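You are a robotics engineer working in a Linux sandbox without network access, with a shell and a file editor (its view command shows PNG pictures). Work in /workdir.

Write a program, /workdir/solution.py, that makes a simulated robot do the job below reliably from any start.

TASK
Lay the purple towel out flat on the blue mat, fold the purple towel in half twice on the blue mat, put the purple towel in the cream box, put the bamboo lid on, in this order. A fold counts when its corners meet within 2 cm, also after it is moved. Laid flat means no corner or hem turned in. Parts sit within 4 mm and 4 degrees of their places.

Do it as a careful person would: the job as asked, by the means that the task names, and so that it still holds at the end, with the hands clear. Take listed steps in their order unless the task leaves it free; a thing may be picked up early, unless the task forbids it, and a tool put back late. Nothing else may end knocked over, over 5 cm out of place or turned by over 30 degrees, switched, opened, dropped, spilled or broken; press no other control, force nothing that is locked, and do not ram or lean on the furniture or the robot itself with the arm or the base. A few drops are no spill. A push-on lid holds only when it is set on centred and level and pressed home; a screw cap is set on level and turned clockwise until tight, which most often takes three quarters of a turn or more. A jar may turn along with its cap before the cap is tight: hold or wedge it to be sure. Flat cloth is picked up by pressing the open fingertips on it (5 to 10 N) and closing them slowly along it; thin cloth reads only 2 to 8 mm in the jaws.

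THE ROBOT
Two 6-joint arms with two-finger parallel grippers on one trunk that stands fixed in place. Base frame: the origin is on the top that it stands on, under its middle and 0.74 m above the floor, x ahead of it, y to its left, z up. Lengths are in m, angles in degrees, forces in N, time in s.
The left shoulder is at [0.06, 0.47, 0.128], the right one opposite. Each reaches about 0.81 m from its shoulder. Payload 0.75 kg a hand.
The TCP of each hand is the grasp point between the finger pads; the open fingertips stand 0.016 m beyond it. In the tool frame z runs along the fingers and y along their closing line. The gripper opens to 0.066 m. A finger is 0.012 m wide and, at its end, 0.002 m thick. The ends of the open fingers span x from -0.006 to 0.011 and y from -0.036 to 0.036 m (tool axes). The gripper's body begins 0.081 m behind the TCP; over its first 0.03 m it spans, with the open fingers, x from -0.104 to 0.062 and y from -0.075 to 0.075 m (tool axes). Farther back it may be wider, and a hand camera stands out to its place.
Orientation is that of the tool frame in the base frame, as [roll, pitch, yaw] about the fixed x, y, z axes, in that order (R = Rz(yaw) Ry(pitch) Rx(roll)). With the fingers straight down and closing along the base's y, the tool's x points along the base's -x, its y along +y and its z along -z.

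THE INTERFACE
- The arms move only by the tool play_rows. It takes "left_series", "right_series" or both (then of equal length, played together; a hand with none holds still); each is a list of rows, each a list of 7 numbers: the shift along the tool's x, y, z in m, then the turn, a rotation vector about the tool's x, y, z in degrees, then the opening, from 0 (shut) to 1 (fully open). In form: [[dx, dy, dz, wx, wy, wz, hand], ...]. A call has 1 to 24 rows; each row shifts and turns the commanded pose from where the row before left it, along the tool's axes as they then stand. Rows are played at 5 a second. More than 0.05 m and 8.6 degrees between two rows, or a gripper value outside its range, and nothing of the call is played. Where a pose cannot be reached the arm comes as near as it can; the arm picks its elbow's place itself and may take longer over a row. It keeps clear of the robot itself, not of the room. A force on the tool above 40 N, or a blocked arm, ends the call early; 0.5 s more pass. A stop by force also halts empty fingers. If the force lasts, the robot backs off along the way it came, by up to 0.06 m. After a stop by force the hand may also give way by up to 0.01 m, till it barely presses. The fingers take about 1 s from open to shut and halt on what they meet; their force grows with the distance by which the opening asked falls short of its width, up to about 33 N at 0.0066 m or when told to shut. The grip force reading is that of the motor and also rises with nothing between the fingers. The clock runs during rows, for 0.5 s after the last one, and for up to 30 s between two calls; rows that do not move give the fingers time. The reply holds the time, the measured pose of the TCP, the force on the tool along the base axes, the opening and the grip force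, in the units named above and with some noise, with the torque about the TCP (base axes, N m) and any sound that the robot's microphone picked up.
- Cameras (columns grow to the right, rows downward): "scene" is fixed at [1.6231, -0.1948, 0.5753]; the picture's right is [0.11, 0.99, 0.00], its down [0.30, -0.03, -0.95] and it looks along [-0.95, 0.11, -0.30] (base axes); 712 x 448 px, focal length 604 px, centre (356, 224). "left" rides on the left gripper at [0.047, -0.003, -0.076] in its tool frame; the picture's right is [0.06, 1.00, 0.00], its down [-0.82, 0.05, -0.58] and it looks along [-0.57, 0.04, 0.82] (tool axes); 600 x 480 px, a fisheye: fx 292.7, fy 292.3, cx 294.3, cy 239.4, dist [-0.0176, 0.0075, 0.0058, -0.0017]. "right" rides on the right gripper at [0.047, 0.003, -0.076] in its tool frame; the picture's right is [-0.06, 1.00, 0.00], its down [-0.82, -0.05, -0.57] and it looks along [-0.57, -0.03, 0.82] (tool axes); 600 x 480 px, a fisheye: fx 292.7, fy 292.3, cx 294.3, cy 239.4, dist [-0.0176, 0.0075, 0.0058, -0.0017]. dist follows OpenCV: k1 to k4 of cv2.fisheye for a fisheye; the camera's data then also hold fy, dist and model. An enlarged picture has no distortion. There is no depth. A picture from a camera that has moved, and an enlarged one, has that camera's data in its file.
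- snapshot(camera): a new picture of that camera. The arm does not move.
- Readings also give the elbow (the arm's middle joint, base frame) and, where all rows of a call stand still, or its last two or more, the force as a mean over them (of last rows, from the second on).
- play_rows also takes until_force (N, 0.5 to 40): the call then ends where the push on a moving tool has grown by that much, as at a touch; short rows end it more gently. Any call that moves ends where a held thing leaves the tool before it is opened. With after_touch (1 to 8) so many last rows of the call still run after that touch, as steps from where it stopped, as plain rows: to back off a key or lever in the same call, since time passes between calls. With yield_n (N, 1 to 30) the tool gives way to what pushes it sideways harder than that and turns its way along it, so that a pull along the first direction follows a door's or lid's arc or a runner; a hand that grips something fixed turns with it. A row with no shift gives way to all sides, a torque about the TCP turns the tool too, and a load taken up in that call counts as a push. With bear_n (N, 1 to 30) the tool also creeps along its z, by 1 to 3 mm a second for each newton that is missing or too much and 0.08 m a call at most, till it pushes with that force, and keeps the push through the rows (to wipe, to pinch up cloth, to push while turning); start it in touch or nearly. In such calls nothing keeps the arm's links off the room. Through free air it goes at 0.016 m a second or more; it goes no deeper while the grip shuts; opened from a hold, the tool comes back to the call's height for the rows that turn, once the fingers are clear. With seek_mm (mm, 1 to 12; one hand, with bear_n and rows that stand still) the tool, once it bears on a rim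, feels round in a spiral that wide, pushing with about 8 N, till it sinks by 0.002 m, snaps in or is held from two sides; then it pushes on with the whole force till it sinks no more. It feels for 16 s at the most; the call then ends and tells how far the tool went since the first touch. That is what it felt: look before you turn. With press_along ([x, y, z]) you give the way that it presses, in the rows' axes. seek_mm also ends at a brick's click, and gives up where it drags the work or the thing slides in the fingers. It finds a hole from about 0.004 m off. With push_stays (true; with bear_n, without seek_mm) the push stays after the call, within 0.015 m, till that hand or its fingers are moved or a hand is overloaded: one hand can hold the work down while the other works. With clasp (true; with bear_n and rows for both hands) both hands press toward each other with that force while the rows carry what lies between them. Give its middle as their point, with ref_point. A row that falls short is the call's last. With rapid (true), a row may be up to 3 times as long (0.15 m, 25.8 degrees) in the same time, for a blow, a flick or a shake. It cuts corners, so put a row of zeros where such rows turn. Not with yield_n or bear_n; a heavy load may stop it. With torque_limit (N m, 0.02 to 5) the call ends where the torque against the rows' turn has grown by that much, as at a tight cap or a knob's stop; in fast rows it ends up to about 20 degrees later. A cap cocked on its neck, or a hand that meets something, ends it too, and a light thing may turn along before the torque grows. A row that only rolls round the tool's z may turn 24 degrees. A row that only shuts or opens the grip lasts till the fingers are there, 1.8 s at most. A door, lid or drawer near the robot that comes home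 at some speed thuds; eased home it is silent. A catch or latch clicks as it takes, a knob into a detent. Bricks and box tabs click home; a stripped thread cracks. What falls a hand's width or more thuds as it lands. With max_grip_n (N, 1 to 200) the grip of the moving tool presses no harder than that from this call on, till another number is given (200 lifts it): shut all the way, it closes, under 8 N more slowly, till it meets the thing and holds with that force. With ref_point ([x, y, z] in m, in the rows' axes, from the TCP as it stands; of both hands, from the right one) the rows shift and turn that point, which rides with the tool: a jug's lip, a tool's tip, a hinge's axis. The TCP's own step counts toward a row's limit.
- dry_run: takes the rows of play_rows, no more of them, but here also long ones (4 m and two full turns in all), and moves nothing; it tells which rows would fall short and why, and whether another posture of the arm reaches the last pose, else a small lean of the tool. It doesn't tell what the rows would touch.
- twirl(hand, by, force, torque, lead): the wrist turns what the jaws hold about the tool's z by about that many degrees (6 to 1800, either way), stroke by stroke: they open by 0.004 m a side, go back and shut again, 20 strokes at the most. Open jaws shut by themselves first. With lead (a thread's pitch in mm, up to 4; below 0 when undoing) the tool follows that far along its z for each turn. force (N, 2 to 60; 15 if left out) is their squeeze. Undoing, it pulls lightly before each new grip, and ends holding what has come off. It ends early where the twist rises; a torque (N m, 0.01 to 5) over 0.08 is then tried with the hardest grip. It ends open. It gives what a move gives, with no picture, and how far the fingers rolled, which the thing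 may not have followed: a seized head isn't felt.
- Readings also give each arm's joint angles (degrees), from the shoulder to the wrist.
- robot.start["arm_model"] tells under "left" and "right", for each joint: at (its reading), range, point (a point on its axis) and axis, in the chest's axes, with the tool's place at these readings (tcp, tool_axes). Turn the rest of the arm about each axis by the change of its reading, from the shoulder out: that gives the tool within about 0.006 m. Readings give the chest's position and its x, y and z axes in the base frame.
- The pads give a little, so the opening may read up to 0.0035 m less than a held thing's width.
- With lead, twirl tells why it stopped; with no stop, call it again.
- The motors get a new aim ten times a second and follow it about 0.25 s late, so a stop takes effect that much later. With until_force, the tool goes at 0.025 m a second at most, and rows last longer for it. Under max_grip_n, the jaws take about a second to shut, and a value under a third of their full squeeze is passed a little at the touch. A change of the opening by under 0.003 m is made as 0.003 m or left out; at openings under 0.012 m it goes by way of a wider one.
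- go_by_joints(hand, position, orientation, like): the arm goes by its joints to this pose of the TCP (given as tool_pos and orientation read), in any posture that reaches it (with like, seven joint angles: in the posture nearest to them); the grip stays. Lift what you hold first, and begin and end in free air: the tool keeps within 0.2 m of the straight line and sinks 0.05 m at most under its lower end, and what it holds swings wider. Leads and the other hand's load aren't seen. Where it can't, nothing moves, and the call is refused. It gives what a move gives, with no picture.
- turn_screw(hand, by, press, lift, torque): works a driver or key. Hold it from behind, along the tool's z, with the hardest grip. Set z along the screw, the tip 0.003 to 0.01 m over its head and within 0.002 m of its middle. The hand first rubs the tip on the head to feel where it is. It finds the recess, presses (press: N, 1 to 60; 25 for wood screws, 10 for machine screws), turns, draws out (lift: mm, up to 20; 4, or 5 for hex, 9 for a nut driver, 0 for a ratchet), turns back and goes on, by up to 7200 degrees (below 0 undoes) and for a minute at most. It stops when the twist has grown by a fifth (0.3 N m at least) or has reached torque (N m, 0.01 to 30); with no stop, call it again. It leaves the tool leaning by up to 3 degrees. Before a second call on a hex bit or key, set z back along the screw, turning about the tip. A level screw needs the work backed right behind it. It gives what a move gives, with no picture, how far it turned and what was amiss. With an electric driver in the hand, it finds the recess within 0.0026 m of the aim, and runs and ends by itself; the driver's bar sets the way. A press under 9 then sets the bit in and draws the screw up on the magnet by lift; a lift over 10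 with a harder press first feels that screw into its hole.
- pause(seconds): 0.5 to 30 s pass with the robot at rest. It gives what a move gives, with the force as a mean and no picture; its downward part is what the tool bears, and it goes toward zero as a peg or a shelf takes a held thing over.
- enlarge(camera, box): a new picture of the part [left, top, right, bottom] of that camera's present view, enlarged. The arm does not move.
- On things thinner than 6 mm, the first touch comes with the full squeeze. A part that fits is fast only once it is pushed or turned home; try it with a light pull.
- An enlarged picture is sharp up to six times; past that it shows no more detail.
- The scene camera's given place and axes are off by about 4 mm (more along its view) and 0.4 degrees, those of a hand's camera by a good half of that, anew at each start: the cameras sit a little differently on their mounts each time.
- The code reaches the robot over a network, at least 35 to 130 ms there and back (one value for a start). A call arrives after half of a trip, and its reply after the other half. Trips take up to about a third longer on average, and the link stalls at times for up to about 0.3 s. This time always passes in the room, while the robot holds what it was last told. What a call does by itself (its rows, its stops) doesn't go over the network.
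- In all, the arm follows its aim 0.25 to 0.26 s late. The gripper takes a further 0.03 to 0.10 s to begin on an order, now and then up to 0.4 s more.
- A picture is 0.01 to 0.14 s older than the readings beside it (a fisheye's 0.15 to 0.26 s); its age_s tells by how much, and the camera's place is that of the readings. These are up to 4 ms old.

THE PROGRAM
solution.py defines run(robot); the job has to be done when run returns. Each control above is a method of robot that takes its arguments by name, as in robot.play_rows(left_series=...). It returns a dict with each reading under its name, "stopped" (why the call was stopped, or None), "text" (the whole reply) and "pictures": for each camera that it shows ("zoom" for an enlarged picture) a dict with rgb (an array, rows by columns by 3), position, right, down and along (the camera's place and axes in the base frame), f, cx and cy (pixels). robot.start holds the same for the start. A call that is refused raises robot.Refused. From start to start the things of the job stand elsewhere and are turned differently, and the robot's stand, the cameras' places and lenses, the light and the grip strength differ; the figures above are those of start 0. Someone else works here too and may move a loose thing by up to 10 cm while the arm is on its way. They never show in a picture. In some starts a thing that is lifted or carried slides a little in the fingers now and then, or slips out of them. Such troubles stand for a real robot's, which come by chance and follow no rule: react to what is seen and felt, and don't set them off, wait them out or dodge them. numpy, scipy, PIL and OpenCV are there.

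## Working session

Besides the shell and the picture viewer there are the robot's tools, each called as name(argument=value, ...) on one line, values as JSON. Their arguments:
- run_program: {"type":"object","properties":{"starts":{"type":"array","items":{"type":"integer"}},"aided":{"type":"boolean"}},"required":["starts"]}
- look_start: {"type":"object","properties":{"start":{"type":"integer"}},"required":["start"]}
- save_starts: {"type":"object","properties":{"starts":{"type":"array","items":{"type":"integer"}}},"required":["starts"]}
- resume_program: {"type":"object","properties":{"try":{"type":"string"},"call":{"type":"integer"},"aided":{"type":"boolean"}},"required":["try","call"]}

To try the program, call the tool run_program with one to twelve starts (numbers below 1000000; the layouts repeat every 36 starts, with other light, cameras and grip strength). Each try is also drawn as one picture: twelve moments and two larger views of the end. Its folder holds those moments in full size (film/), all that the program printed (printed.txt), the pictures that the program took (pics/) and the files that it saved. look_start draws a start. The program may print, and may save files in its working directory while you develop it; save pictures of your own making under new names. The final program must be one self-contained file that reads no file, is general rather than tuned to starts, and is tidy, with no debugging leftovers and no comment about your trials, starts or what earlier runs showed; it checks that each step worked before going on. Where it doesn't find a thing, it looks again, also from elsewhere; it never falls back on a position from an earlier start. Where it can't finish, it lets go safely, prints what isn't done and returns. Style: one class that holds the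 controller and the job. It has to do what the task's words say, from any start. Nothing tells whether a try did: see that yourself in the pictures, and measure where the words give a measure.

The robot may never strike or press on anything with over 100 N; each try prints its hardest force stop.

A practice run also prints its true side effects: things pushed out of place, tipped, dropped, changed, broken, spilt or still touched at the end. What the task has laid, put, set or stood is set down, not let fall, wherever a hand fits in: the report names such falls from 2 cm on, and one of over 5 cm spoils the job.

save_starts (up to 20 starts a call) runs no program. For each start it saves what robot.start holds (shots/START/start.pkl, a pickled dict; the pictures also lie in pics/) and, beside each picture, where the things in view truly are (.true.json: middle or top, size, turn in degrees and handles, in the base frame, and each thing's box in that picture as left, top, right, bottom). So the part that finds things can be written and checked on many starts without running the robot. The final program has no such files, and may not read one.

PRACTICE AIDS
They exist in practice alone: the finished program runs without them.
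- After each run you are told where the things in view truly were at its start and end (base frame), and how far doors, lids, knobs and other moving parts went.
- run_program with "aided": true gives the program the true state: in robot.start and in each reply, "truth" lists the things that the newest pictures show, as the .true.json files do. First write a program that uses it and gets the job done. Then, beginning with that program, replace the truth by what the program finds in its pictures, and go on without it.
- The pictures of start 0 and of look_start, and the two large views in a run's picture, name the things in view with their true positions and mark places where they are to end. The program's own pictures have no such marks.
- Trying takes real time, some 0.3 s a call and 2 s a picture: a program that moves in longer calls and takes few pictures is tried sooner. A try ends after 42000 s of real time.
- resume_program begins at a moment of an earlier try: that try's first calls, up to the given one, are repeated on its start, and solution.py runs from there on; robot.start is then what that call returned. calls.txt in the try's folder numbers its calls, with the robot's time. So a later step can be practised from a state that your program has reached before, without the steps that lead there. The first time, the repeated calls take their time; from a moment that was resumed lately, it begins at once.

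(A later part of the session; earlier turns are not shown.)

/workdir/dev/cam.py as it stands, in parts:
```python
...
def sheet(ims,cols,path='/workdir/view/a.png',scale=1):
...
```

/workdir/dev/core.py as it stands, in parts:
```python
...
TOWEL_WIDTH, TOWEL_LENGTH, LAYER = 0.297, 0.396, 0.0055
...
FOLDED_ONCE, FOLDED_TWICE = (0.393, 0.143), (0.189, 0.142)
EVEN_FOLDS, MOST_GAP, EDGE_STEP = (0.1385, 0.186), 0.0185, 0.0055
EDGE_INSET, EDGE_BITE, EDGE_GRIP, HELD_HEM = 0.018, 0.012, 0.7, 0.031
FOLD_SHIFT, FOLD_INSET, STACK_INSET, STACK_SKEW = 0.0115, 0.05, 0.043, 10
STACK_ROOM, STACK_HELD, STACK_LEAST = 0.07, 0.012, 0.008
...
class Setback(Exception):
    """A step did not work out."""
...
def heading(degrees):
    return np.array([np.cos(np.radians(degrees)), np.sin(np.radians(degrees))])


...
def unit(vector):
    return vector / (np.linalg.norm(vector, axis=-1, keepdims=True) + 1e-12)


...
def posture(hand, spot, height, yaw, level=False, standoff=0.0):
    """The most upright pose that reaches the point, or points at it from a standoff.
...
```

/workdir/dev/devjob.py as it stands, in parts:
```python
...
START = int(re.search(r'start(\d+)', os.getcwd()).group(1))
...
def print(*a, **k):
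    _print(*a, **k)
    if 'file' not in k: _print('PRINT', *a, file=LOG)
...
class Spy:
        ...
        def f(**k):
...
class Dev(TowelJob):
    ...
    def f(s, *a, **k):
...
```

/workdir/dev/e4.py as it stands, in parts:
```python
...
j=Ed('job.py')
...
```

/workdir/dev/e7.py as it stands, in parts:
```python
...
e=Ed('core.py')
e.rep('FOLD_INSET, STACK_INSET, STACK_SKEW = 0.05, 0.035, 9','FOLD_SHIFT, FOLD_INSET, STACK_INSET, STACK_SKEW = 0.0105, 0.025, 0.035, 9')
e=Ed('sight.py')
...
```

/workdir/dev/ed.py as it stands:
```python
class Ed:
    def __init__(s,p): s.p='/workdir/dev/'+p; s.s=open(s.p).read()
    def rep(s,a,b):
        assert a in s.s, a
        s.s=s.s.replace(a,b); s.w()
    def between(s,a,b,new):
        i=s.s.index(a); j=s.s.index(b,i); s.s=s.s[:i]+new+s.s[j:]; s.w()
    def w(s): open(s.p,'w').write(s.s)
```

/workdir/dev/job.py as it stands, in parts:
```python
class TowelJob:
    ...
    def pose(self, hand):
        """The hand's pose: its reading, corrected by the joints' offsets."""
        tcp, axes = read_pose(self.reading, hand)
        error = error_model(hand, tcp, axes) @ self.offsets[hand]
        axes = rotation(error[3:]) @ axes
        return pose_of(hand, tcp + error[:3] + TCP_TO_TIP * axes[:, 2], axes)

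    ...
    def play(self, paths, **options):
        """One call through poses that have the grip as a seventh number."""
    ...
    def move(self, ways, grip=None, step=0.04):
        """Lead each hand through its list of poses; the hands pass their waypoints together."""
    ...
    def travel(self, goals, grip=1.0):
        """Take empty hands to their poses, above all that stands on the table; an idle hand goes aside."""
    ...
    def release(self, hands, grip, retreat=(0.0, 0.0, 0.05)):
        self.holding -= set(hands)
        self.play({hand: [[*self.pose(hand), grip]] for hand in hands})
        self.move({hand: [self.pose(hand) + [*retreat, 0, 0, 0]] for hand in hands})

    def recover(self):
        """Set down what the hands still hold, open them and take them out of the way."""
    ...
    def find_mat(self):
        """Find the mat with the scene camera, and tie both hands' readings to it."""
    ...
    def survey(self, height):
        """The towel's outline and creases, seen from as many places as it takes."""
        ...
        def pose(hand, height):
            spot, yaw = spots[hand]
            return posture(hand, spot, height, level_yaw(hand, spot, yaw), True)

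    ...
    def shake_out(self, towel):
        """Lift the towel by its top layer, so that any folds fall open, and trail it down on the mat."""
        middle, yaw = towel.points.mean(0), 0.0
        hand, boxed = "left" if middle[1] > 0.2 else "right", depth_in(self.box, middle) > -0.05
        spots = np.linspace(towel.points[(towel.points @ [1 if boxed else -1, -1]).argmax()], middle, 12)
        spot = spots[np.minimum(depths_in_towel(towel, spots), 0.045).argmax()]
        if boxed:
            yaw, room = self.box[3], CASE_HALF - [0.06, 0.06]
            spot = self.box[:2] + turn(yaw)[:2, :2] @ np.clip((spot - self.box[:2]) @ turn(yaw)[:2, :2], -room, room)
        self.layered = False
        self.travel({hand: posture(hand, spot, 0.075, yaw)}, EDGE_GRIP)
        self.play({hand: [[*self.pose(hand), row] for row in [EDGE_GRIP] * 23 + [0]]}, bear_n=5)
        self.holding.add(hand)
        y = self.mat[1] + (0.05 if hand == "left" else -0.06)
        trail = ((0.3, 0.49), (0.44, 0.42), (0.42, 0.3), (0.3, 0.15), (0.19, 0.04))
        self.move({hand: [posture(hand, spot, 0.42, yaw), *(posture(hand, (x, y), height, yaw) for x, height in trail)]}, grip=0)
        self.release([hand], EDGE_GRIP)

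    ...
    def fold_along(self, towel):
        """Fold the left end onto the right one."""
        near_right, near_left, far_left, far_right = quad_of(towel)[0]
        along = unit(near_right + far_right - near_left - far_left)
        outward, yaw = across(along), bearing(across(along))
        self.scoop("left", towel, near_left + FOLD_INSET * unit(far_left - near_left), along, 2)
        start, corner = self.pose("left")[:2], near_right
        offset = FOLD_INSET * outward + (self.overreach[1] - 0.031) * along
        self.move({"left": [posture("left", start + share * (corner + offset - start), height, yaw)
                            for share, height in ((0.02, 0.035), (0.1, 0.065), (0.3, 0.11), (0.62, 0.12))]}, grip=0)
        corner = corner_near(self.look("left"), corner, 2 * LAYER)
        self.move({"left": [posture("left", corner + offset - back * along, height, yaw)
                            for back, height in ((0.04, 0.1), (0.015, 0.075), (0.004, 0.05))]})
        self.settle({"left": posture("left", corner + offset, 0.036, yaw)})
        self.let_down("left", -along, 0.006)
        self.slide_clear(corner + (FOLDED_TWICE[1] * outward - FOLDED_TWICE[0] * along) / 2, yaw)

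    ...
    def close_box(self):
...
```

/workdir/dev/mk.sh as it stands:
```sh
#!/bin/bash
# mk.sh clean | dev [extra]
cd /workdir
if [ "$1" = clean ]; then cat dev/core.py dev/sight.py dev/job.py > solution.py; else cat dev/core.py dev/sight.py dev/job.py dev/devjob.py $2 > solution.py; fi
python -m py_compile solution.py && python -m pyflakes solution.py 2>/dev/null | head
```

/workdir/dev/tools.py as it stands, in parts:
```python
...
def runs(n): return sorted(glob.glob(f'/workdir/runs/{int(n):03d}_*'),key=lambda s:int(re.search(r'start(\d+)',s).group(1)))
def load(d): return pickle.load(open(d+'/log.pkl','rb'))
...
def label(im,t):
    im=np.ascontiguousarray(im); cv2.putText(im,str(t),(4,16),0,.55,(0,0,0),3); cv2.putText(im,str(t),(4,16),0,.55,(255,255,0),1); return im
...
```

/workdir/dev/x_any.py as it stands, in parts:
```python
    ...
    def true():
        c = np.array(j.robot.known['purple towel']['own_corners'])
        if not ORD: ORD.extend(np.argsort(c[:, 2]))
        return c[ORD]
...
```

View /workdir/view/a.png

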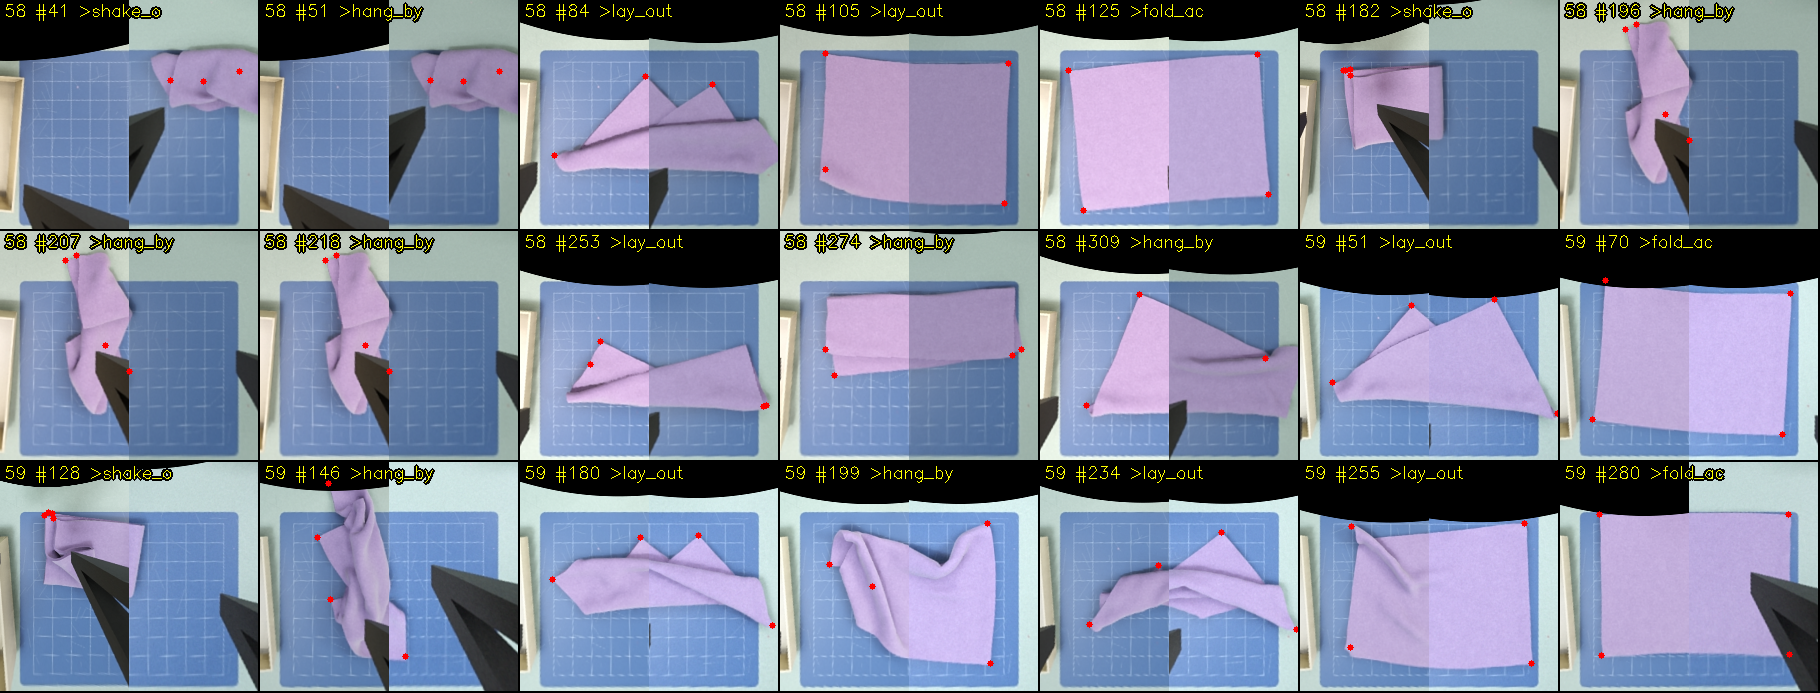

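```bash
cd /workdir/runs; for d in 07[7]_* 082_* 093_*; do grep -A4 "STEP shake_out" $d/log.txt | grep -E "n24|SETBACK|n2[0-9]" | cut -c1-140 | sed "s/^/$d/"; done; grep -A16 "STEP hang_by_tip at #19 " 093_start58/log.txt | cut -c1-150; sed -n '/STEP fold_along at #98/,/STEP survey/p' 093_start59/log.txt | grep -v look | cut -c1-150; cd ../dev; python t_f5.py fold_along left 93:59 93:58 | cut -c1-150
```

```text
077_start49    #167 t237.2 w57 n24 |r [0.2774, 0.0613, 0.0323] [173.7, 0.1, 178.4] F[-3.0, -8.6, 6.7] o0.0109 g33.0 
077_start49    #168 t242.6 w61 n24 |r [0.3669, 0.0927, 0.2507] [140.9, 17.9, 172.7] F[0.5, 1.2, 2.6] o0.0078 g23.8 
077_start49    #344 t509.6 w40 n24 |r [0.2804, 0.0824, 0.0288] [169.2, 2.0, 178.3] F[-1.3, -5.8, 6.0] o0.0034 g33.2 
077_start49    #345 t515.3 w32 n24 |r [0.3662, 0.093, 0.2496] [141.4, 17.5, 172.9] F[-4.2, -9.3, -3.4] o0.0031 g32.7 
077_start50    #166 t235.6 w30 n24 |r [0.3907, -0.2816, 0.0341] [179.1, 2.0, -176.9] F[-0.5, -0.6, 8.5] o0.0084 g21.6 
077_start50    #167 t241.0 w46 n24 |r [0.4284, -0.0068, 0.4034] [135.1, 31.5, 168.9] F[-1.7, -3.4, -0.9] o0.0072 g18.3 
077_start50    #402 t581.4 w50 n24 |r [0.2776, -0.0232, 0.0195] [178.2, 0.8, -177.4] F[3.5, 5.2, 8.9] o0.0072 g12.3 
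077_start50    #403 t586.9 w34 n24 |r [0.3635, -0.0008, 0.251] [164.0, 13.4, -178.9] F[1.1, 0.0, 3.1] o0.0046 g23.4 
082_start52    #188 t257.7 w26 n24 |r [0.3054, -0.1888, 0.0427] [179.9, -1.2, -169.0] F[-0.5, -0.3, 7.9] o0.0112 g20.1 
082_start52    #189 t263.1 w31 n24 |r [0.4389, 0.0846, 0.3588] [126.8, 37.7, 171.7] F[-1.6, -3.6, -0.5] o0.0074 g11.6 
082_start52    #224 t322.7 w32 n24 |l [0.3017, 0.2902, 0.0354] [-178.0, 1.6, 176.9] F[0.6, -0.3, 5.9] o0.0 g13.6 
082_start52    #225 t328.1 w10 n24 |l [0.4025, 0.1951, 0.2773] [-178.4, 1.0, 176.3] F[9.6, -7.1, 4.7] o0.0 g14.2 
082_start52SETBACK in shake_out: the load slipped out of the fingers
082_start52    #256 t383.1 w23 n24 |l [0.2686, 0.155, 0.0276] [-177.4, 1.3, 177.0] F[1.4, 0.8, 7.1] o0.0029 g20.0 
082_start52    #257 t388.5 w28 n24 |l [0.4028, 0.1952, 0.2741] [-178.8, 0.9, 176.5] F[10.0, -7.0, 4.4] o0.0027 g19.2 
082_start53    #128 t164.7 w15 n24 |r [0.268, -0.0513, 0.0312] [-179.3, -2.0, 178.0] F[-0.2, -2.0, 9.4] o0.0132 g32.6 
082_start53    #129 t170.1 w24 n24 |r [0.3964, -0.0102, 0.2755] [159.4, 13.6, 176.7] F[2.6, 2.2, 3.9] o0.0083 g30.1 
082_start53    #166 t229.7 w28 n24 |l [0.2976, 0.3058, 0.0317] [177.9, 1.0, 176.0] F[-0.1, -0.7, 6.7] o0.0 g24.5 
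082_start53    #167 t235.1 w10 n24 |l [0.4273, 0.1108, 0.3457] [-164.5, 19.2, -179.1] F[1.9, -0.9, 4.3] o0.0 g24.2 
082_start53SETBACK in shake_out: the load slipped out of the fingers
082_start55    #143 t185.0 w13 n24 |r [0.2789, -0.047, 0.0259] [177.9, 0.4, -178.5] F[-0.2, -0.8, 6.5] o0.0038 g25.6 
082_start55    #144 t190.4 w17 n24 |r [0.3929, -0.0, 0.2803] [157.4, 17.5, 179.2] F[-1.0, -2.5, 1.2] o0.0038 g25.8 
093_start58    #43 t61.0 w7 n24 |l [0.2483, 0.2113, 0.0497] [-179.2, -2.3, -176.6] F[-0.1, -0.7, 3.9] o0.0 g20.3 
093_start58    #44 t66.4 w4 n24 |l [0.3954, 0.1058, 0.2749] [-169.9, 6.7, -177.9] F[9.2, -9.6, 6.0] o0.0 g20.8 
093_start58SETBACK in shake_out: the load slipped out of the fingers
093_start58    #184 t267.7 w19 n24 |r [0.2871, -0.0562, 0.0316] [178.3, -1.1, -179.4] F[0.6, 1.5, 7.0] o0.0081 g19.3 
093_start58    #185 t273.2 w26 n24 |r [0.3657, -0.0056, 0.2512] [163.8, 11.5, -179.5] F[0.7, 0.0, 3.1] o0.0069 g16.1 
093_start59    #130 t179.2 w20 n24 |r [0.259, -0.031, 0.0335] [176.2, -0.5, 177.1] F[-0.8, -3.2, 7.9] o0.0073 g24.9 
093_start59    #131 t184.6 w25 n24 |r [0.3852, 0.0024, 0.2871] [153.6, 16.0, 174.8] F[3.0, 2.3, 3.4] o0.0057 g19.4 
STEP hang_by_tip at #19 t17.9 v9
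    #20 t20.7 w2 n10 |l [0.4235, 0.4289, 0.0756] [-178.3, -1.4, -165.2] F[-0.2, -0.7, 3.0] o0.066 g0.1 
    #22 look left v9 True [ 4.6  1.4 -0.8] [ 1.9 -1.7 -3.5] th [-0.7, -0.0, -0.1, 2.3, -1.2, 1.7] [-1.0, -1.0, -1.0] pose [ 0.428  0.431  0.058 11.348
    #23 t22.9 w1 n2 |l [0.4276, 0.4289, 0.0349] [-178.6, -1.8, -164.9] F[0.9, 0.8, 2.0] o0.066 g0.1 
    #24 t23.6 w2 n1 |l [0.4249, 0.4265, 0.0312] [-178.9, -2.8, -164.9] F[-6.9, 1.4, 1.0] o0.066 g0.1 
    #25 t24.4 w3 n1 |l [0.4272, 0.4251, 0.0322] [-179.0, -2.3, -164.8] F[-4.6, -0.4, -0.2] o0.066 g0.0 
    #26 t25.2 w3 n1 |l [0.4332, 0.424, 0.0291] [-178.3, -1.0, -164.7] F[1.2, -0.3, 2.5] o0.066 g0.0 
    #27 t31.5 w30 n5 |l [0.4347, 0.422, 0.0205] [-177.9, -0.7, -164.8] F[0.2, -0.1, 6.8] o0.0081 g13.6 
    #28 t32.5 w5 n2 |l [0.4227, 0.4251, 0.0483] [-179.3, -3.7, -165.2] F[0.5, -0.7, -4.9] o0.0078 g12.4 
    #29 t37.6 w21 n23 |l [0.2649, 0.0525, 0.5014] [-150.3, -42.6, -105.9] F[-3.5, 8.1, -11.8] o0.0066 g9.7 
    #31 scene v10
    #32 t42.7 w13 n17 |l [0.2781, 0.417, 0.0535] [178.4, -2.0, -91.1] F[0.8, -0.8, 2.8] o0.0066 g9.7 
    #33 t44.1 w4 n1 |l [0.2776, 0.4174, 0.0522] [178.4, -1.9, -91.1] F[1.8, -1.0, 1.6] o0.0465 g0.1 
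    #34 t45.0 w1 n2 |l [0.2745, 0.4194, 0.0976] [177.5, -2.0, -91.2] F[0.3, -1.4, -4.6] o0.0465 g0.1 
SETBACK in hang_by_tip: the towel did not hang by a corner
SETBACK in spread: the towel did not hang by a corner
PRINT Trying again: the towel did not hang by a corner.
STEP fold_along at #98 t125.3 v32
STEP scoop at #98 t125.3 v32
    #99 t128.4 w2 n10 |l [0.2998, 0.251, 0.0792] [-171.7, 0.9, 172.5] F[-0.5, -1.3, 3.6] o0.0459 g0.0 |r [0.2707, -0.3511, 0.2487] [178.2, 1.7, -162.0
    #102 t130.7 w1 n2 |l [0.3005, 0.2553, 0.0398] [-171.3, 0.9, 172.9] F[0.1, -1.3, 2.7] o0.0459 g0.1 
    #103 t131.5 w1 n1 |l [0.3015, 0.2566, 0.0202] [-171.5, 1.1, 172.8] F[-0.9, -0.5, 5.3] o0.0459 g0.7 
    #104 t132.9 w4 n4 |l [0.3015, 0.2566, 0.0201] [-171.5, 1.1, 172.8] F[-0.4, 0.0, 10.0] o0.0459 g0.0 
    #105 t140.8 w37 n13 |l [0.3011, 0.2436, 0.0181] [-152.4, 0.9, 173.4] F[-1.0, 2.1, 7.2] o0.0062 g13.4 
    #106 t143.8 w14 n12 |l [0.2795, 0.0276, 0.1319] [179.5, 0.4, 172.9] F[-3.7, 9.0, -3.1] o0.0043 g33.1 
    #109 t146.7 w8 n5 |l [0.2577, -0.094, 0.0713] [-172.7, 4.1, 173.8] F[-3.6, 9.8, -0.5] o0.0043 g32.8 
    #110 t147.5 w3 n1 |l [0.2563, -0.1014, 0.0586] [-171.7, 4.8, 173.5] F[0.3, 0.4, 3.0] o0.0043 g33.4 
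    #111 t148.5 w4 n1 |l [0.2555, -0.0984, 0.0496] [-172.9, 4.5, 173.5] F[-0.1, 1.0, 1.9] o0.0043 g32.9 
    #112 t149.2 w3 n1 |l [0.2553, -0.0985, 0.0507] [-172.9, 4.4, 173.5] F[-1.6, 5.8, 0.5] o0.0043 g32.8 
    #113 t151.8 w9 n10 |l [0.2551, -0.1155, 0.0521] [-169.7, 5.2, 174.1] F[2.1, -3.0, 1.4] o0.0392 g0.0 
    #114 t153.3 w5 n4 |l [0.25, -0.1309, 0.0875] [-164.5, 8.0, 174.9] F[2.1, -4.7, -2.8] o0.0467 g0.1 
STEP slide_clear at #114 t153.3 v34
    #115 t154.9 w3 n5 |l [0.2832, -0.0432, 0.0474] [-178.6, 1.6, 173.3] F[2.5, -7.7, 1.2] o0.0656 g0.0 
    #116 t157.9 w14 n12 |l [0.2858, -0.0324, 0.0348] [-177.2, 2.1, 172.4] F[1.9, -12.5, 6.4] o0.0656 g0.1 
    #117 t158.8 w4 n2 |l [0.2916, -0.0242, 0.0646] [-179.9, 0.7, 172.9] F[0.1, -1.5, -4.4] o0.0656 g0.0 
    #119 scene v34
  MOVED? False [([0.382, -0.29, 0.028], 94.0)]
STEP survey at #119 t159.9 v35
== 93 59 98 matoff [4 -2 0]
98 tip [299 250 62] [-7 -1 -9] o45.9 Ar [203 -122 4] Br [2 -9 14] Bl [46 387 12] Al [46 396 -1] | Al-tip [-50 24 -59] top 0.018
101 tip [300 254 23] [-6 -1 -9] o45.9 Ar [203 -122 4] Br [2 -9 14] Bl [46 387 12] Al [46 396 -1] | Al-tip [-51 20 -20] top 0.018
102 tip [301 255 3] [-6 -1 -9] o45.9 Ar [203 -122 4] Br [2 -9 14] Bl [48 387 13] Al [46 396 -1] | Al-tip [-52 19 0] top 0.018
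103 tip [301 255 3] [-6 -1 -9] o45.9 Ar [203 -122 4] Br [2 -9 14] Bl [47 387 13] Al [46 396 -1] | Al-tip [-52 19 0] top 0.018
104 tip [301 236 4] [ -6  -3 -28] o6.2 Ar [202 -116 4] Br [1 -9 14] Bl [79 344 38] Al [72 346 20] | Al-tip [-27 -6 20] top 0.042
105 tip [280 30 115] [-7 -1  1] o4.3 Ar [202 -116 4] Br [1 -9 14] Bl [44 123 127] Al [38 143 114] | Al-tip [-40 -3 3] top 0.135
108 tip [259 -93 54] [-6  2 -7] o4.3 Ar [202 -116 4] Br [1 -9 13] Bl [17 7 66] Al [19 19 51] | Al-tip [-38 -4 1] top 0.075
109 tip [258 -101 41] [-6  3 -8] o4.3 Ar [202 -116 4] Br [1 -9 13] Bl [15 3 55] Al [16 14 40] | Al-tip [-40 -1 3] top 0.062
110 tip [257 -98 32] [-6  3 -7] o4.3 Ar [202 -116 4] Br [-1 -8 6] Bl [16 5 48] Al [17 16 32] | Al-tip [-38 -2 4] top 0.053
111 tip [257 -98 33] [-6  3 -7] o4.3 Ar [202 -116 4] Br [-1 -8 7] Bl [15 5 49] Al [16 16 33] | Al-tip [-39 -2 4] top 0.054
112 tip [257 -116 35] [ -6   3 -10] o39.2 Ar [202 -116 3] Br [-1 -8 5] Bl [5 -18 13] Al [11 2 18] | Al-tip [-44 2 -14] top 0.045
113 tip [253 -132 70] [ -6   6 -16] o46.7 Ar [202 -116 3] Br [-1 -8 5] Bl [5 -18 13] Al [11 2 17] | Al-tip [-40 18 -50] top 0.047
114 tip [284 -41 30] [-6  0 -1] o65.6 Ar [202 -116 3] Br [-1 -8 5] Bl [5 -18 13] Al [11 2 18] | Al-tip [-71 -73 -9] top 0.043
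115 tip [287 -31 17] [-7  1 -3] o65.6 Ar [204 -105 3] Br [-1 -9 5] Bl [5 -18 14] Al [12 2 18] | Al-tip [-71 -72 4] top 0.042
116 tip [292 -22 47] [-7  0  0] o65.6 Ar [204 -104 3] Br [-1 -9 5] Bl [4 -18 13] Al [10 2 17] | Al-tip [-78 -80 -27] top 0.044
== 93 59 310 matoff [4 -2 0]
310 tip [281 251 66] [-2  0 -9] o45.9 Ar [216 -131 3] Br [-3 -4 15] Bl [9 393 8] Al [11 398 0] | Al-tip [-54 16 -63] top 0.02
313 tip [279 255 20] [-2  0 -9] o45.9 Ar [216 -131 3] Br [-3 -4 15] Bl [9 393 8] Al [11 398 0] | Al-tip [-52 12 -17] top 0.02
314 tip [281 255 4] [-1  0 -9] o45.9 Ar [216 -131 3] Br [-3 -4 15] Bl [9 393 8] Al [11 398 0] | Al-tip [-54 12 -1] top 0.02
315 tip [281 255 3] [-1  0 -9] o45.9 Ar [216 -131 3] Br [-3 -4 15] Bl [9 393 9] Al [11 398 0] | Al-tip [-54 12 0] top 0.02
316 tip [281 233 5] [ -2  -1 -28] o6.5 Ar [215 -129 3] Br [-2 -4 15] Bl [23 388 18] Al [30 389 0] | Al-tip [-36 27 -2] top 0.034
317 tip [272 27 115] [-2  0  1] o4.6 Ar [215 -129 3] Br [-2 -4 15] Bl [5 155 132] Al [23 180 121] | Al-tip [-34 24 9] top 0.135
320 tip [266 -93 61] [ -2   4 -10] o4.6 Ar [215 -129 3] Br [-3 -4 15] Bl [-1 36 73] Al [19 62 62] | Al-tip [-32 26 4] top 0.08
321 tip [266 -98 33] [ -2   4 -10] o4.6 Ar [215 -129 3] Br [-4 -4 12] Bl [-1 27 47] Al [17 55 36] | Al-tip [-34 24 6] top 0.053
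322 tip [264 -99 32] [-2  3 -9] o4.6 Ar [215 -129 3] Br [-4 -4 11] Bl [-3 27 45] Al [14 54 35] | Al-tip [-35 24 6] top 0.052
323 tip [264 -100 36] [-2  3 -9] o4.6 Ar [215 -129 3] Br [-4 -4 12] Bl [-3 28 48] Al [16 54 39] | Al-tip [-33 25 6] top 0.056
324 tip [263 -117 36] [ -2   4 -12] o39.4 Ar [215 -129 3] Br [-5 -4 9] Bl [-9 -4 16] Al [-6 6 25] | Al-tip [-54 -6 -8] top 0.028
325 tip [262 -135 70] [ -2   6 -17] o46.2 Ar [215 -129 3] Br [-5 -4 9] Bl [-9 -4 16] Al [-6 6 25] | Al-tip [-53 12 -42] top 0.028
326 tip [285 -43 32] [-1  1 -2] o65.9 Ar [215 -129 3] Br [-5 -4 9] Bl [-9 -4 16] Al [-6 6 25] | Al-tip [-76 -80 -4] top 0.028
327 tip [286 -29 14] [-2  1 -3] o65.6 Ar [215 -114 3] Br [-5 -5 9] Bl [-9 -5 16] Al [-6 6 25] | Al-tip [-77 -79 14] top 0.03
328 tip [291 -21 42] [-2  0  0] o65.9 Ar [215 -113 3] Br [-5 -4 9] Bl [-10 -4 16] Al [-7 6 25] | Al-tip [-83 -86 -14] top 0.029
== 93 58 154 matoff [4 2 0]
154 tip [282 233 65] [ 4  1 -8] o45.9 Ar [250 -152 3] Br [5 -10 14] Bl [-25 384 12] Al [-22 397 1] | Al-tip [-54 12 -61] top 0.017
157 tip [281 237 23] [ 3  1 -9] o45.9 Ar [250 -152 3] Br [5 -10 14] Bl [-25 384 12] Al [-22 397 1] | Al-tip [-53 8 -19] top 0.017
158 tip [281 237 4] [ 3  0 -9] o45.9 Ar [250 -152 3] Br [5 -10 14] Bl [-24 384 12] Al [-22 397 1] | Al-tip [-53 8 0] top 0.017
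159 tip [281 237 3] [ 4  0 -9] o46.2 Ar [250 -152 3] Br [5 -10 14] Bl [-24 384 12] Al [-21 397 1] | Al-tip [-52 8 1] top 0.017
160 tip [285 217 4] [  4   2 -28] o6.0 Ar [248 -146 3] Br [5 -10 14] Bl [-3 362 35] Al [4 368 17] | Al-tip [-33 5 16] top 0.038
161 tip [297 6 115] [3 0 1] o4.2 Ar [248 -146 3] Br [5 -10 14] Bl [2 139 130] Al [12 164 123] | Al-tip [-37 12 11] top 0.135
164 tip [302 -117 56] [  4   7 -17] o4.2 Ar [248 -146 3] Br [5 -10 14] Bl [7 18 71] Al [19 31 65] | Al-tip [-35 2 12] top 0.074
165 tip [303 -120 37] [  4   7 -17] o4.2 Ar [248 -146 3] Br [4 -10 11] Bl [8 12 52] Al [20 27 46] | Al-tip [-35 1 12] top 0.057
166 tip [300 -134 33] [  2   7 -18] o38.7 Ar [247 -146 3] Br [3 -10 7] Bl [3 -14 13] Al [21 6 33] | Al-tip [-32 -6 3] top 0.045
167 tip [302 -147 49] [  3   7 -18] o46.2 Ar [247 -146 3] Br [3 -10 6] Bl [3 -15 12] Al [15 1 20] | Al-tip [-40 2 -26] top 0.054
168 tip [318 -58 20] [ 4  2 -4] o66.0 Ar [247 -146 3] Br [3 -10 7] Bl [3 -15 14] Al [15 1 20] | Al-tip [-56 -87 3] top 0.043
169 tip [313 -26 14] [ 3  2 -5] o65.7 Ar [243 -115 3] Br [2 -10 7] Bl [3 -15 14] Al [14 0 20] | Al-tip [-56 -89 9] top 0.042
170 tip [314 -18 43] [ 3  1 -2] o66.0 Ar [242 -110 3] Br [2 -9 6] Bl [3 -14 13] Al [13 0 19] | Al-tip [-59 -92 -21] top 0.052
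```

```bash
cd /workdir/dev; cat > t_meet.py <<'EOF'
exec(open('/workdir/dev/tools.py').read())
ims=[]
for n in sys.argv[1:]:
  for d in runs(n):
    V,C=load(d)
    for x in pickle.load(open(d+'/notes.pkl','rb')):
        if x[0]=='meet' and x[4][1]==2 and x[2]<len(V):
            e=next(e for e in V[x[2]:] if e['name']=='right'); ims.append(label(e['rgb'][20:330,170:590].copy(),f"{n} {d.split('start')[1]} #{x[1]}"))
sheet(ims,4)
EOF
python t_meet.py 93
```

```text
(no output)
```

View /workdir/view/a.png

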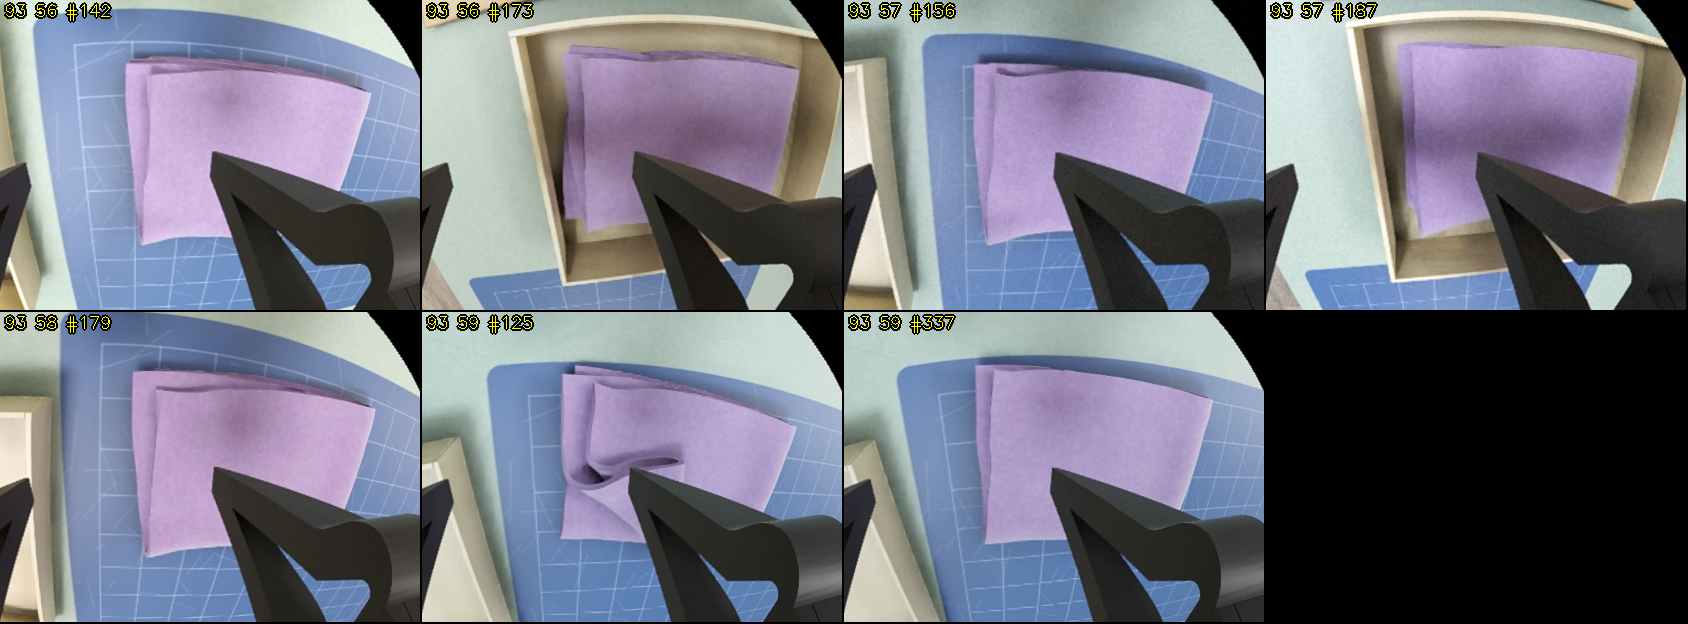

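```bash
cd /workdir/dev; cat >> x_funcs.py <<'EOF'
def nip(hand, spot, yaw, grip, force, rows=12):
    j.move({hand: [posture(hand, spot, h, yaw) for h in (0.06, 0.04)]}, grip=grip)
    j.play({hand: [[*j.pose(hand), row] for row in [grip] * rows + [0]]}, bear_n=force); o = j.reading[hand + '_opening']; z = j.pose(hand)[2]
    j.move({hand: [j.pose(hand) + [0, 0, 0.015, 0, 0, 0]]}, grip=0)
    print('nip', grip, force, f'o{o*1000:.1f} z{z*1000:.0f} lifted o{j.reading[hand + "_opening"]*1000:.1f}', 'corner z', f(true()[:, 2]), 't', j.reading['t'])
    j.move({hand: [j.pose(hand) - [0, 0, 0.01, 0, 0, 0]]}, grip=0); j.release([hand], grip + 0.15, (0, 0, 0.03))
def nips():
    j.survey(4 * LAYER); c = true()[0][:2]; j.travel({'right': posture('right', c + [0.04, 0.04], 0.075, 0)}, 0.3)
    for k, (g, force) in enumerate([(0.25, 4), (0.35, 4), (0.45, 4), (0.35, 7), (0.25, 7), (0.45, 2)]): nip('right', c + [0.035 + 0.05 * (k % 2), 0.04 + 0.045 * (k // 2)], 0, g, force)
EOF
cat > plan.json <<'EOF'
[["089_start52/states/18_survey", "nips()"]]
EOF
echo 0 > k.txt; ./mk.sh dev dev/x_any.py
```

```text
(no output)
```

resume_program(try="089_start52", call=145, aided=true)

```text
start 52: the program ran to its end; ended at 285 s after 45 calls; force stops 0; side effects: tw towel is still touched; picture: runs/094_start52/film.png
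truly, at the start (base frame, m): purple towel middle [0.318, 0.486, 0.02], its own corners [[0.311, 0.407, 0.003], [0.44, 0.487, 0.009], [0.238, 0.565, 0.003], [0.274, 0.401, 0.003]], 32% lying open; blue mat top [0.385, 0.155, 0.0], turned 90.0 degrees; cream box top [0.332, -0.167, 0.005], turned 106.0 degrees; cream box middle [0.332, -0.167, 0.028], turned 106.0 degrees; bamboo lid middle [0.333, -0.438, 0.017], turned 92.0 degrees
truly, at the end (base frame, m): purple towel middle [0.3, 0.099, 0.012], its own corners [[0.233, -0.001, 0.009], [0.229, -0.001, 0.014], [0.234, 0.01, 0.022], [0.231, 0.009, 0.003]], 26% lying open; blue mat top [0.385, 0.155, 0.0], turned 90.0 degrees; cream box top [0.334, -0.185, 0.005], turned 104.0 degrees; cream box middle [0.334, -0.185, 0.028], turned 104.0 degrees; bamboo lid middle [0.333, -0.438, 0.017], turned 92.0 degrees; lamp cover board middle [0.245, 0.35, -0.187], turned 90.0 degrees; battery cell middle [0.36, 0.257, -0.324], turned 90.0 degrees; dust extractor housing middle [0.242, 0.045, -0.318], turned 90.0 degrees; wrist rest lid middle [0.29, 0.3, -0.337], turned 90.0 degrees; battery cell middle [0.36, 0.313, -0.324], turned 90.0 degrees
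VARIANT ['089_start52/states/18_survey', 'nips()']
nip 0.25 4 o0.0 z11 lifted o0.0 corner z [4 9 15 26] t 226.2
nip 0.35 4 o0.0 z12 lifted o0.0 corner z [3 9 14 22] t 235.3
nip 0.45 4 o0.8 z12 lifted o0.2 corner z [3 9 14 23] t 248.2
nip 0.35 7 o1.1 z11 lifted o0.6 corner z [3 9 14 23] t 261.3
nip 0.25 7 o0.0 z11 lifted o0.0 corner z [3 9 15 23] t 271.0
nip 0.45 2 o0.0 z13 lifted o0.0 corner z [3 9 15 23] t 281.6
```

```bash
cd /workdir/dev; python - <<'EOF'
exec(open('ed.py').read())
c=Ed('core.py')
c.rep("(0.1385, 0.186), 0.0185","(0.1385, 0.1875), 0.0185")
c.rep("STACK_SKEW = 0.0115,","STACK_SKEW = 0.0105,")
e=Ed('job.py')
e.rep("offset = FOLD_INSET * outward + (self.overreach[1] - 0.031) * along","offset = (FOLD_INSET - 0.003) * outward + (self.overreach[1] - 0.0335) * along")
e.rep("""        self.travel({hand: posture(hand, spot, 0.075, yaw)}, EDGE_GRIP)
        self.play({hand: [[*self.pose(hand), row] for row in [EDGE_GRIP] * 23 + [0]]}, bear_n=5)
        self.holding.add(hand)
""","""        for grip in (0.58, EDGE_GRIP, 1.0):
            self.travel({hand: posture(hand, spot, 0.075, yaw)}, grip)
            self.play({hand: [[*self.pose(hand), row] for row in [grip] * 23 + [0]]}, bear_n=5)
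            if self.reading[hand + "_opening"] > 0.002:
                break
        self.holding.add(hand)
""")
e.rep("(0.3, 0.15), (0.19, 0.04))","(0.32, 0.15), (0.23, 0.04))")
EOF
cat x_lid.py; cat x_stuck.py | head -30
```

```text
CAP = 170
def experiment(j):
    j.find_mat(); j.close_box(); j.recover()
_eased = eased
def experiment(j):
    global eased
    j.find_mat()
    def show(tag): say(tag, j.reading['right_joint angles'], j.pose('right').round(3))
    def attempt(tag, f):
        try: f(); show(tag + ' ok')
        except (Setback, j.robot.Refused) as e: show(tag + ' FAILED ' + str(e)[:80])
    def stretch():
        j.travel({'right': posture('right', (0.44, -0.06), 0.12, 90)})
        j.move({'right': [posture('right', (x, -0.06), z, 90) for x, z in ((0.5, 0.23), (0.55, 0.32))]}); show('out')
        j.move({'right': [posture('right', (x, -0.06), z, 90) for x, z in ((0.51, 0.24), (0.43, 0.19), (0.34, 0.115))]})
    attempt('eased', stretch)
    eased = lambda hand, tcp, axes: (tcp, axes)
    for way in ('joints', 'slow'):
        for k in range(3):
            try:
                stretch(); show('not stuck')
                far = posture('right', (0.55, -0.06), 0.25, 90) + [0.01 * k + 0.01, 0.01 * k + 0.01, 0, 0, 0, 0]
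                j.move({'right': [far]}); show('far'); j.move({'right': [posture('right', (0.43, -0.06), 0.19, 90)]}); show('back')
            except Setback as e:
                show('stuck ' + str(e)[:60]); break
        goal = posture('right', (0.3, -0.2), 0.25, 45); ax = axes_of(goal)
        if way == 'joints':
            def f():
                j.reading = j.robot.go_by_joints(hand='right', position=(goal[:3] - 0.016 * ax[:, 2]).tolist(), orientation=Rotation.from_matrix(ax).as_euler('xyz', degrees=True).tolist()); say(j.reading['text'][:300])
            attempt('joints', f)
        else:
            attempt('slow', lambda: j.move({'right': [goal]}, step=0.01))
        attempt('after', lambda: j.travel({}))
```

```bash
cd /workdir/dev; cat > x_lid.py <<'EOF'
CAP = 200
def experiment(j):
    j.find_mat(); held = j.held_lid; k = START % 4
    def faulty():
        j.held_lid = held; way = unit(j.lid[:2] - j.box[:2])
        off, z = [(0.022 * heading(j.box[3] + 30), 0.078), (0.075 * way, 0.105), (0.15 * way, 0.105), (0.19 * way, 0.105)][k]
        j.move({'right': [posture('right', j.box[:2] + off, z, j.box[3])]})
        j.release(['right'], 0.6); print('FAULT', k, [(t['centre'], t['yaw'], t['tilt']) for n, t in j.robot.known.items() if n in ('bamboo lid', 'cream box')])
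        raise Setback('injected')
    j.held_lid = faulty
    j.close_box(); j.recover(); print('closed')
EOF
./mk.sh dev dev/x_lid.py
```

```text
(no output)
```

run_program(starts=[56,57,58,59], aided=true)

```text
start 56: the program ran to its end; ended at 6 s after 5 calls; force stops 0; side effects: none; picture: runs/095_start56/film.png
truly, at the start (base frame, m): purple towel middle [0.372, 0.386, 0.024], its own corners [[0.365, 0.312, 0.003], [0.477, 0.413, 0.015], [0.262, 0.468, 0.003], [0.398, 0.307, 0.054]], 24% lying open; blue mat top [0.385, 0.055, 0.0], turned 90.0 degrees; cream box top [0.327, -0.303, 0.005], turned 88.0 degrees; cream box middle [0.327, -0.303, 0.028], turned 88.0 degrees; bamboo lid middle [0.387, -0.525, 0.017], turned 89.0 degrees; mirror pan middle [0.319, 0.25, -0.172], turned 90.0 degrees; lamp cover board middle [0.245, 0.25, -0.187], turned 90.0 degrees; tube lamp body middle [0.245, -0.055, -0.144], turned 90.0 degrees
truly, at the end (base frame, m): purple towel middle [0.372, 0.386, 0.024], its own corners [[0.365, 0.312, 0.003], [0.477, 0.413, 0.015], [0.262, 0.468, 0.003], [0.398, 0.307, 0.054]], 24% lying open; blue mat top [0.385, 0.055, 0.0], turned 90.0 degrees; cream box top [0.327, -0.303, 0.005], turned 88.0 degrees; cream box middle [0.327, -0.303, 0.028], turned 88.0 degrees; bamboo lid middle [0.387, -0.525, 0.017], turned 89.0 degrees
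Traceback (most recent call last):
  File "solution.py", line 1531, in experiment
    j.close_box(); j.recover(); print('closed')
    ~~~~~~~~~~~^^
  File "solution.py", line 1336, in close_box
    self.put_lid_on(watch_box=attempt < 3)
    ~~~~~~~~~~~~~~~^^^^^^^^^^^^^^^^^^^^^^^
  File "solution.py", line 1493, in f
    os.makedirs('states', exist_ok=True); pickle.dump((s.state(), a), open(f'states/{s.robot.n}_{name}.pkl', 'wb'))
                                          ~~~~~~~~~~~^^^^^^^^^^^^^^^^^^^^^^^^^^^^^^^^^^^^^^^^^^^^^^^^^^^^^^^^^^^^^^
AttributeError: Can't get local object 'experiment.<locals>.faulty'

start 57: the program ran to its end; ended at 6 s after 5 calls; force stops 0; side effects: none; picture: runs/095_start57/film.png
truly, at the start (base frame, m): purple towel middle [0.402, 0.505, 0.025], its own corners [[0.378, 0.43, 0.003], [0.506, 0.512, 0.005], [0.297, 0.595, 0.003], [0.413, 0.42, 0.053]], 22% lying open; blue mat top [0.385, 0.155, 0.0], turned 90.0 degrees; cream box top [0.336, -0.203, 0.005], turned 89.0 degrees; cream box middle [0.336, -0.203, 0.028], turned 89.0 degrees; bamboo lid middle [0.358, -0.424, 0.017], turned 88.0 degrees
truly, at the end (base frame, m): purple towel middle [0.402, 0.505, 0.025], its own corners [[0.378, 0.43, 0.003], [0.506, 0.512, 0.005], [0.297, 0.595, 0.003], [0.413, 0.42, 0.053]], 22% lying open; blue mat top [0.385, 0.155, 0.0], turned 90.0 degrees; cream box top [0.336, -0.203, 0.005], turned 89.0 degrees; cream box middle [0.336, -0.203, 0.028], turned 89.0 degrees; bamboo lid middle [0.358, -0.424, 0.017], turned 88.0 degrees
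Traceback (most recent call last):
  File "solution.py", line 1531, in experiment
    j.close_box(); j.recover(); print('closed')
    ~~~~~~~~~~~^^
  File "solution.py", line 1336, in close_box
    self.put_lid_on(watch_box=attempt < 3)
    ~~~~~~~~~~~~~~~^^^^^^^^^^^^^^^^^^^^^^^
  File "solution.py", line 1493, in f
    os.makedirs('states', exist_ok=True); pickle.dump((s.state(), a), open(f'states/{s.robot.n}_{name}.pkl', 'wb'))
                                          ~~~~~~~~~~~^^^^^^^^^^^^^^^^^^^^^^^^^^^^^^^^^^^^^^^^^^^^^^^^^^^^^^^^^^^^^^
AttributeError: Can't get local object 'experiment.<locals>.faulty'

start 58: the program ran to its end; ended at 6 s after 5 calls; force stops 0; side effects: none; picture: runs/095_start58/film.png
truly, at the start (base frame, m): purple towel middle [0.345, 0.393, 0.024], its own corners [[0.354, 0.308, 0.003], [0.448, 0.424, 0.009], [0.226, 0.425, 0.003], [0.381, 0.298, 0.043]], 24% lying open; blue mat top [0.385, 0.055, 0.0], turned 90.0 degrees; cream box top [0.38, -0.289, 0.005], turned 85.0 degrees; cream box middle [0.38, -0.289, 0.028], turned 85.0 degrees; bamboo lid middle [0.347, -0.518, 0.017], turned 93.0 degrees
truly, at the end (base frame, m): purple towel middle [0.345, 0.393, 0.024], its own corners [[0.354, 0.308, 0.003], [0.448, 0.424, 0.009], [0.226, 0.425, 0.003], [0.381, 0.298, 0.043]], 24% lying open; blue mat top [0.385, 0.055, 0.0], turned 90.0 degrees; cream box top [0.38, -0.289, 0.005], turned 85.0 degrees; cream box middle [0.38, -0.289, 0.028], turned 85.0 degrees; bamboo lid middle [0.347, -0.518, 0.017], turned 93.0 degrees
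Traceback (most recent call last):
  File "solution.py", line 1531, in experiment
    j.close_box(); j.recover(); print('closed')
    ~~~~~~~~~~~^^
  File "solution.py", line 1336, in close_box
    self.put_lid_on(watch_box=attempt < 3)
    ~~~~~~~~~~~~~~~^^^^^^^^^^^^^^^^^^^^^^^
  File "solution.py", line 1493, in f
    os.makedirs('states', exist_ok=True); pickle.dump((s.state(), a), open(f'states/{s.robot.n}_{name}.pkl', 'wb'))
                                          ~~~~~~~~~~~^^^^^^^^^^^^^^^^^^^^^^^^^^^^^^^^^^^^^^^^^^^^^^^^^^^^^^^^^^^^^^
AttributeError: Can't get local object 'experiment.<locals>.faulty'

start 59: the program ran to its end; ended at 6 s after 5 calls; force stops 0; side effects: none; picture: runs/095_start59/film.png
truly, at the start (base frame, m): purple towel middle [0.374, 0.404, 0.021], its own corners [[0.356, 0.328, 0.003], [0.49, 0.397, 0.005], [0.294, 0.497, 0.003], [0.369, 0.31, 0.053]], 30% lying open; blue mat top [0.385, 0.055, 0.0], turned 90.0 degrees; cream box top [0.382, -0.29, 0.005], turned 94.0 degrees; cream box middle [0.382, -0.29, 0.028], turned 94.0 degrees; bamboo lid middle [0.378, -0.538, 0.017], turned 94.0 degrees
truly, at the end (base frame, m): purple towel middle [0.374, 0.404, 0.021], its own corners [[0.356, 0.328, 0.003], [0.49, 0.397, 0.005], [0.294, 0.497, 0.003], [0.369, 0.31, 0.053]], 30% lying open; blue mat top [0.385, 0.055, 0.0], turned 90.0 degrees; cream box top [0.382, -0.29, 0.005], turned 94.0 degrees; cream box middle [0.382, -0.29, 0.028], turned 94.0 degrees; bamboo lid middle [0.378, -0.538, 0.017], turned 94.0 degrees
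Traceback (most recent call last):
  File "solution.py", line 1531, in experiment
    j.close_box(); j.recover(); print('closed')
    ~~~~~~~~~~~^^
  File "solution.py", line 1336, in close_box
    self.put_lid_on(watch_box=attempt < 3)
    ~~~~~~~~~~~~~~~^^^^^^^^^^^^^^^^^^^^^^^
  File "solution.py", line 1493, in f
    os.makedirs('states', exist_ok=True); pickle.dump((s.state(), a), open(f'states/{s.robot.n}_{name}.pkl', 'wb'))
                                          ~~~~~~~~~~~^^^^^^^^^^^^^^^^^^^^^^^^^^^^^^^^^^^^^^^^^^^^^^^^^^^^^^^^^^^^^^
AttributeError: Can't get local object 'experiment.<locals>.faulty'
```

```bash
cd /workdir/dev; sed -i 's/j.held_lid = held;/del Dev.held_lid;/; s/j.held_lid = faulty/Dev.held_lid = faulty/; s/def faulty():/def faulty(_):/' x_lid.py; ./mk.sh dev dev/x_lid.py
```

```text
(no output)
```

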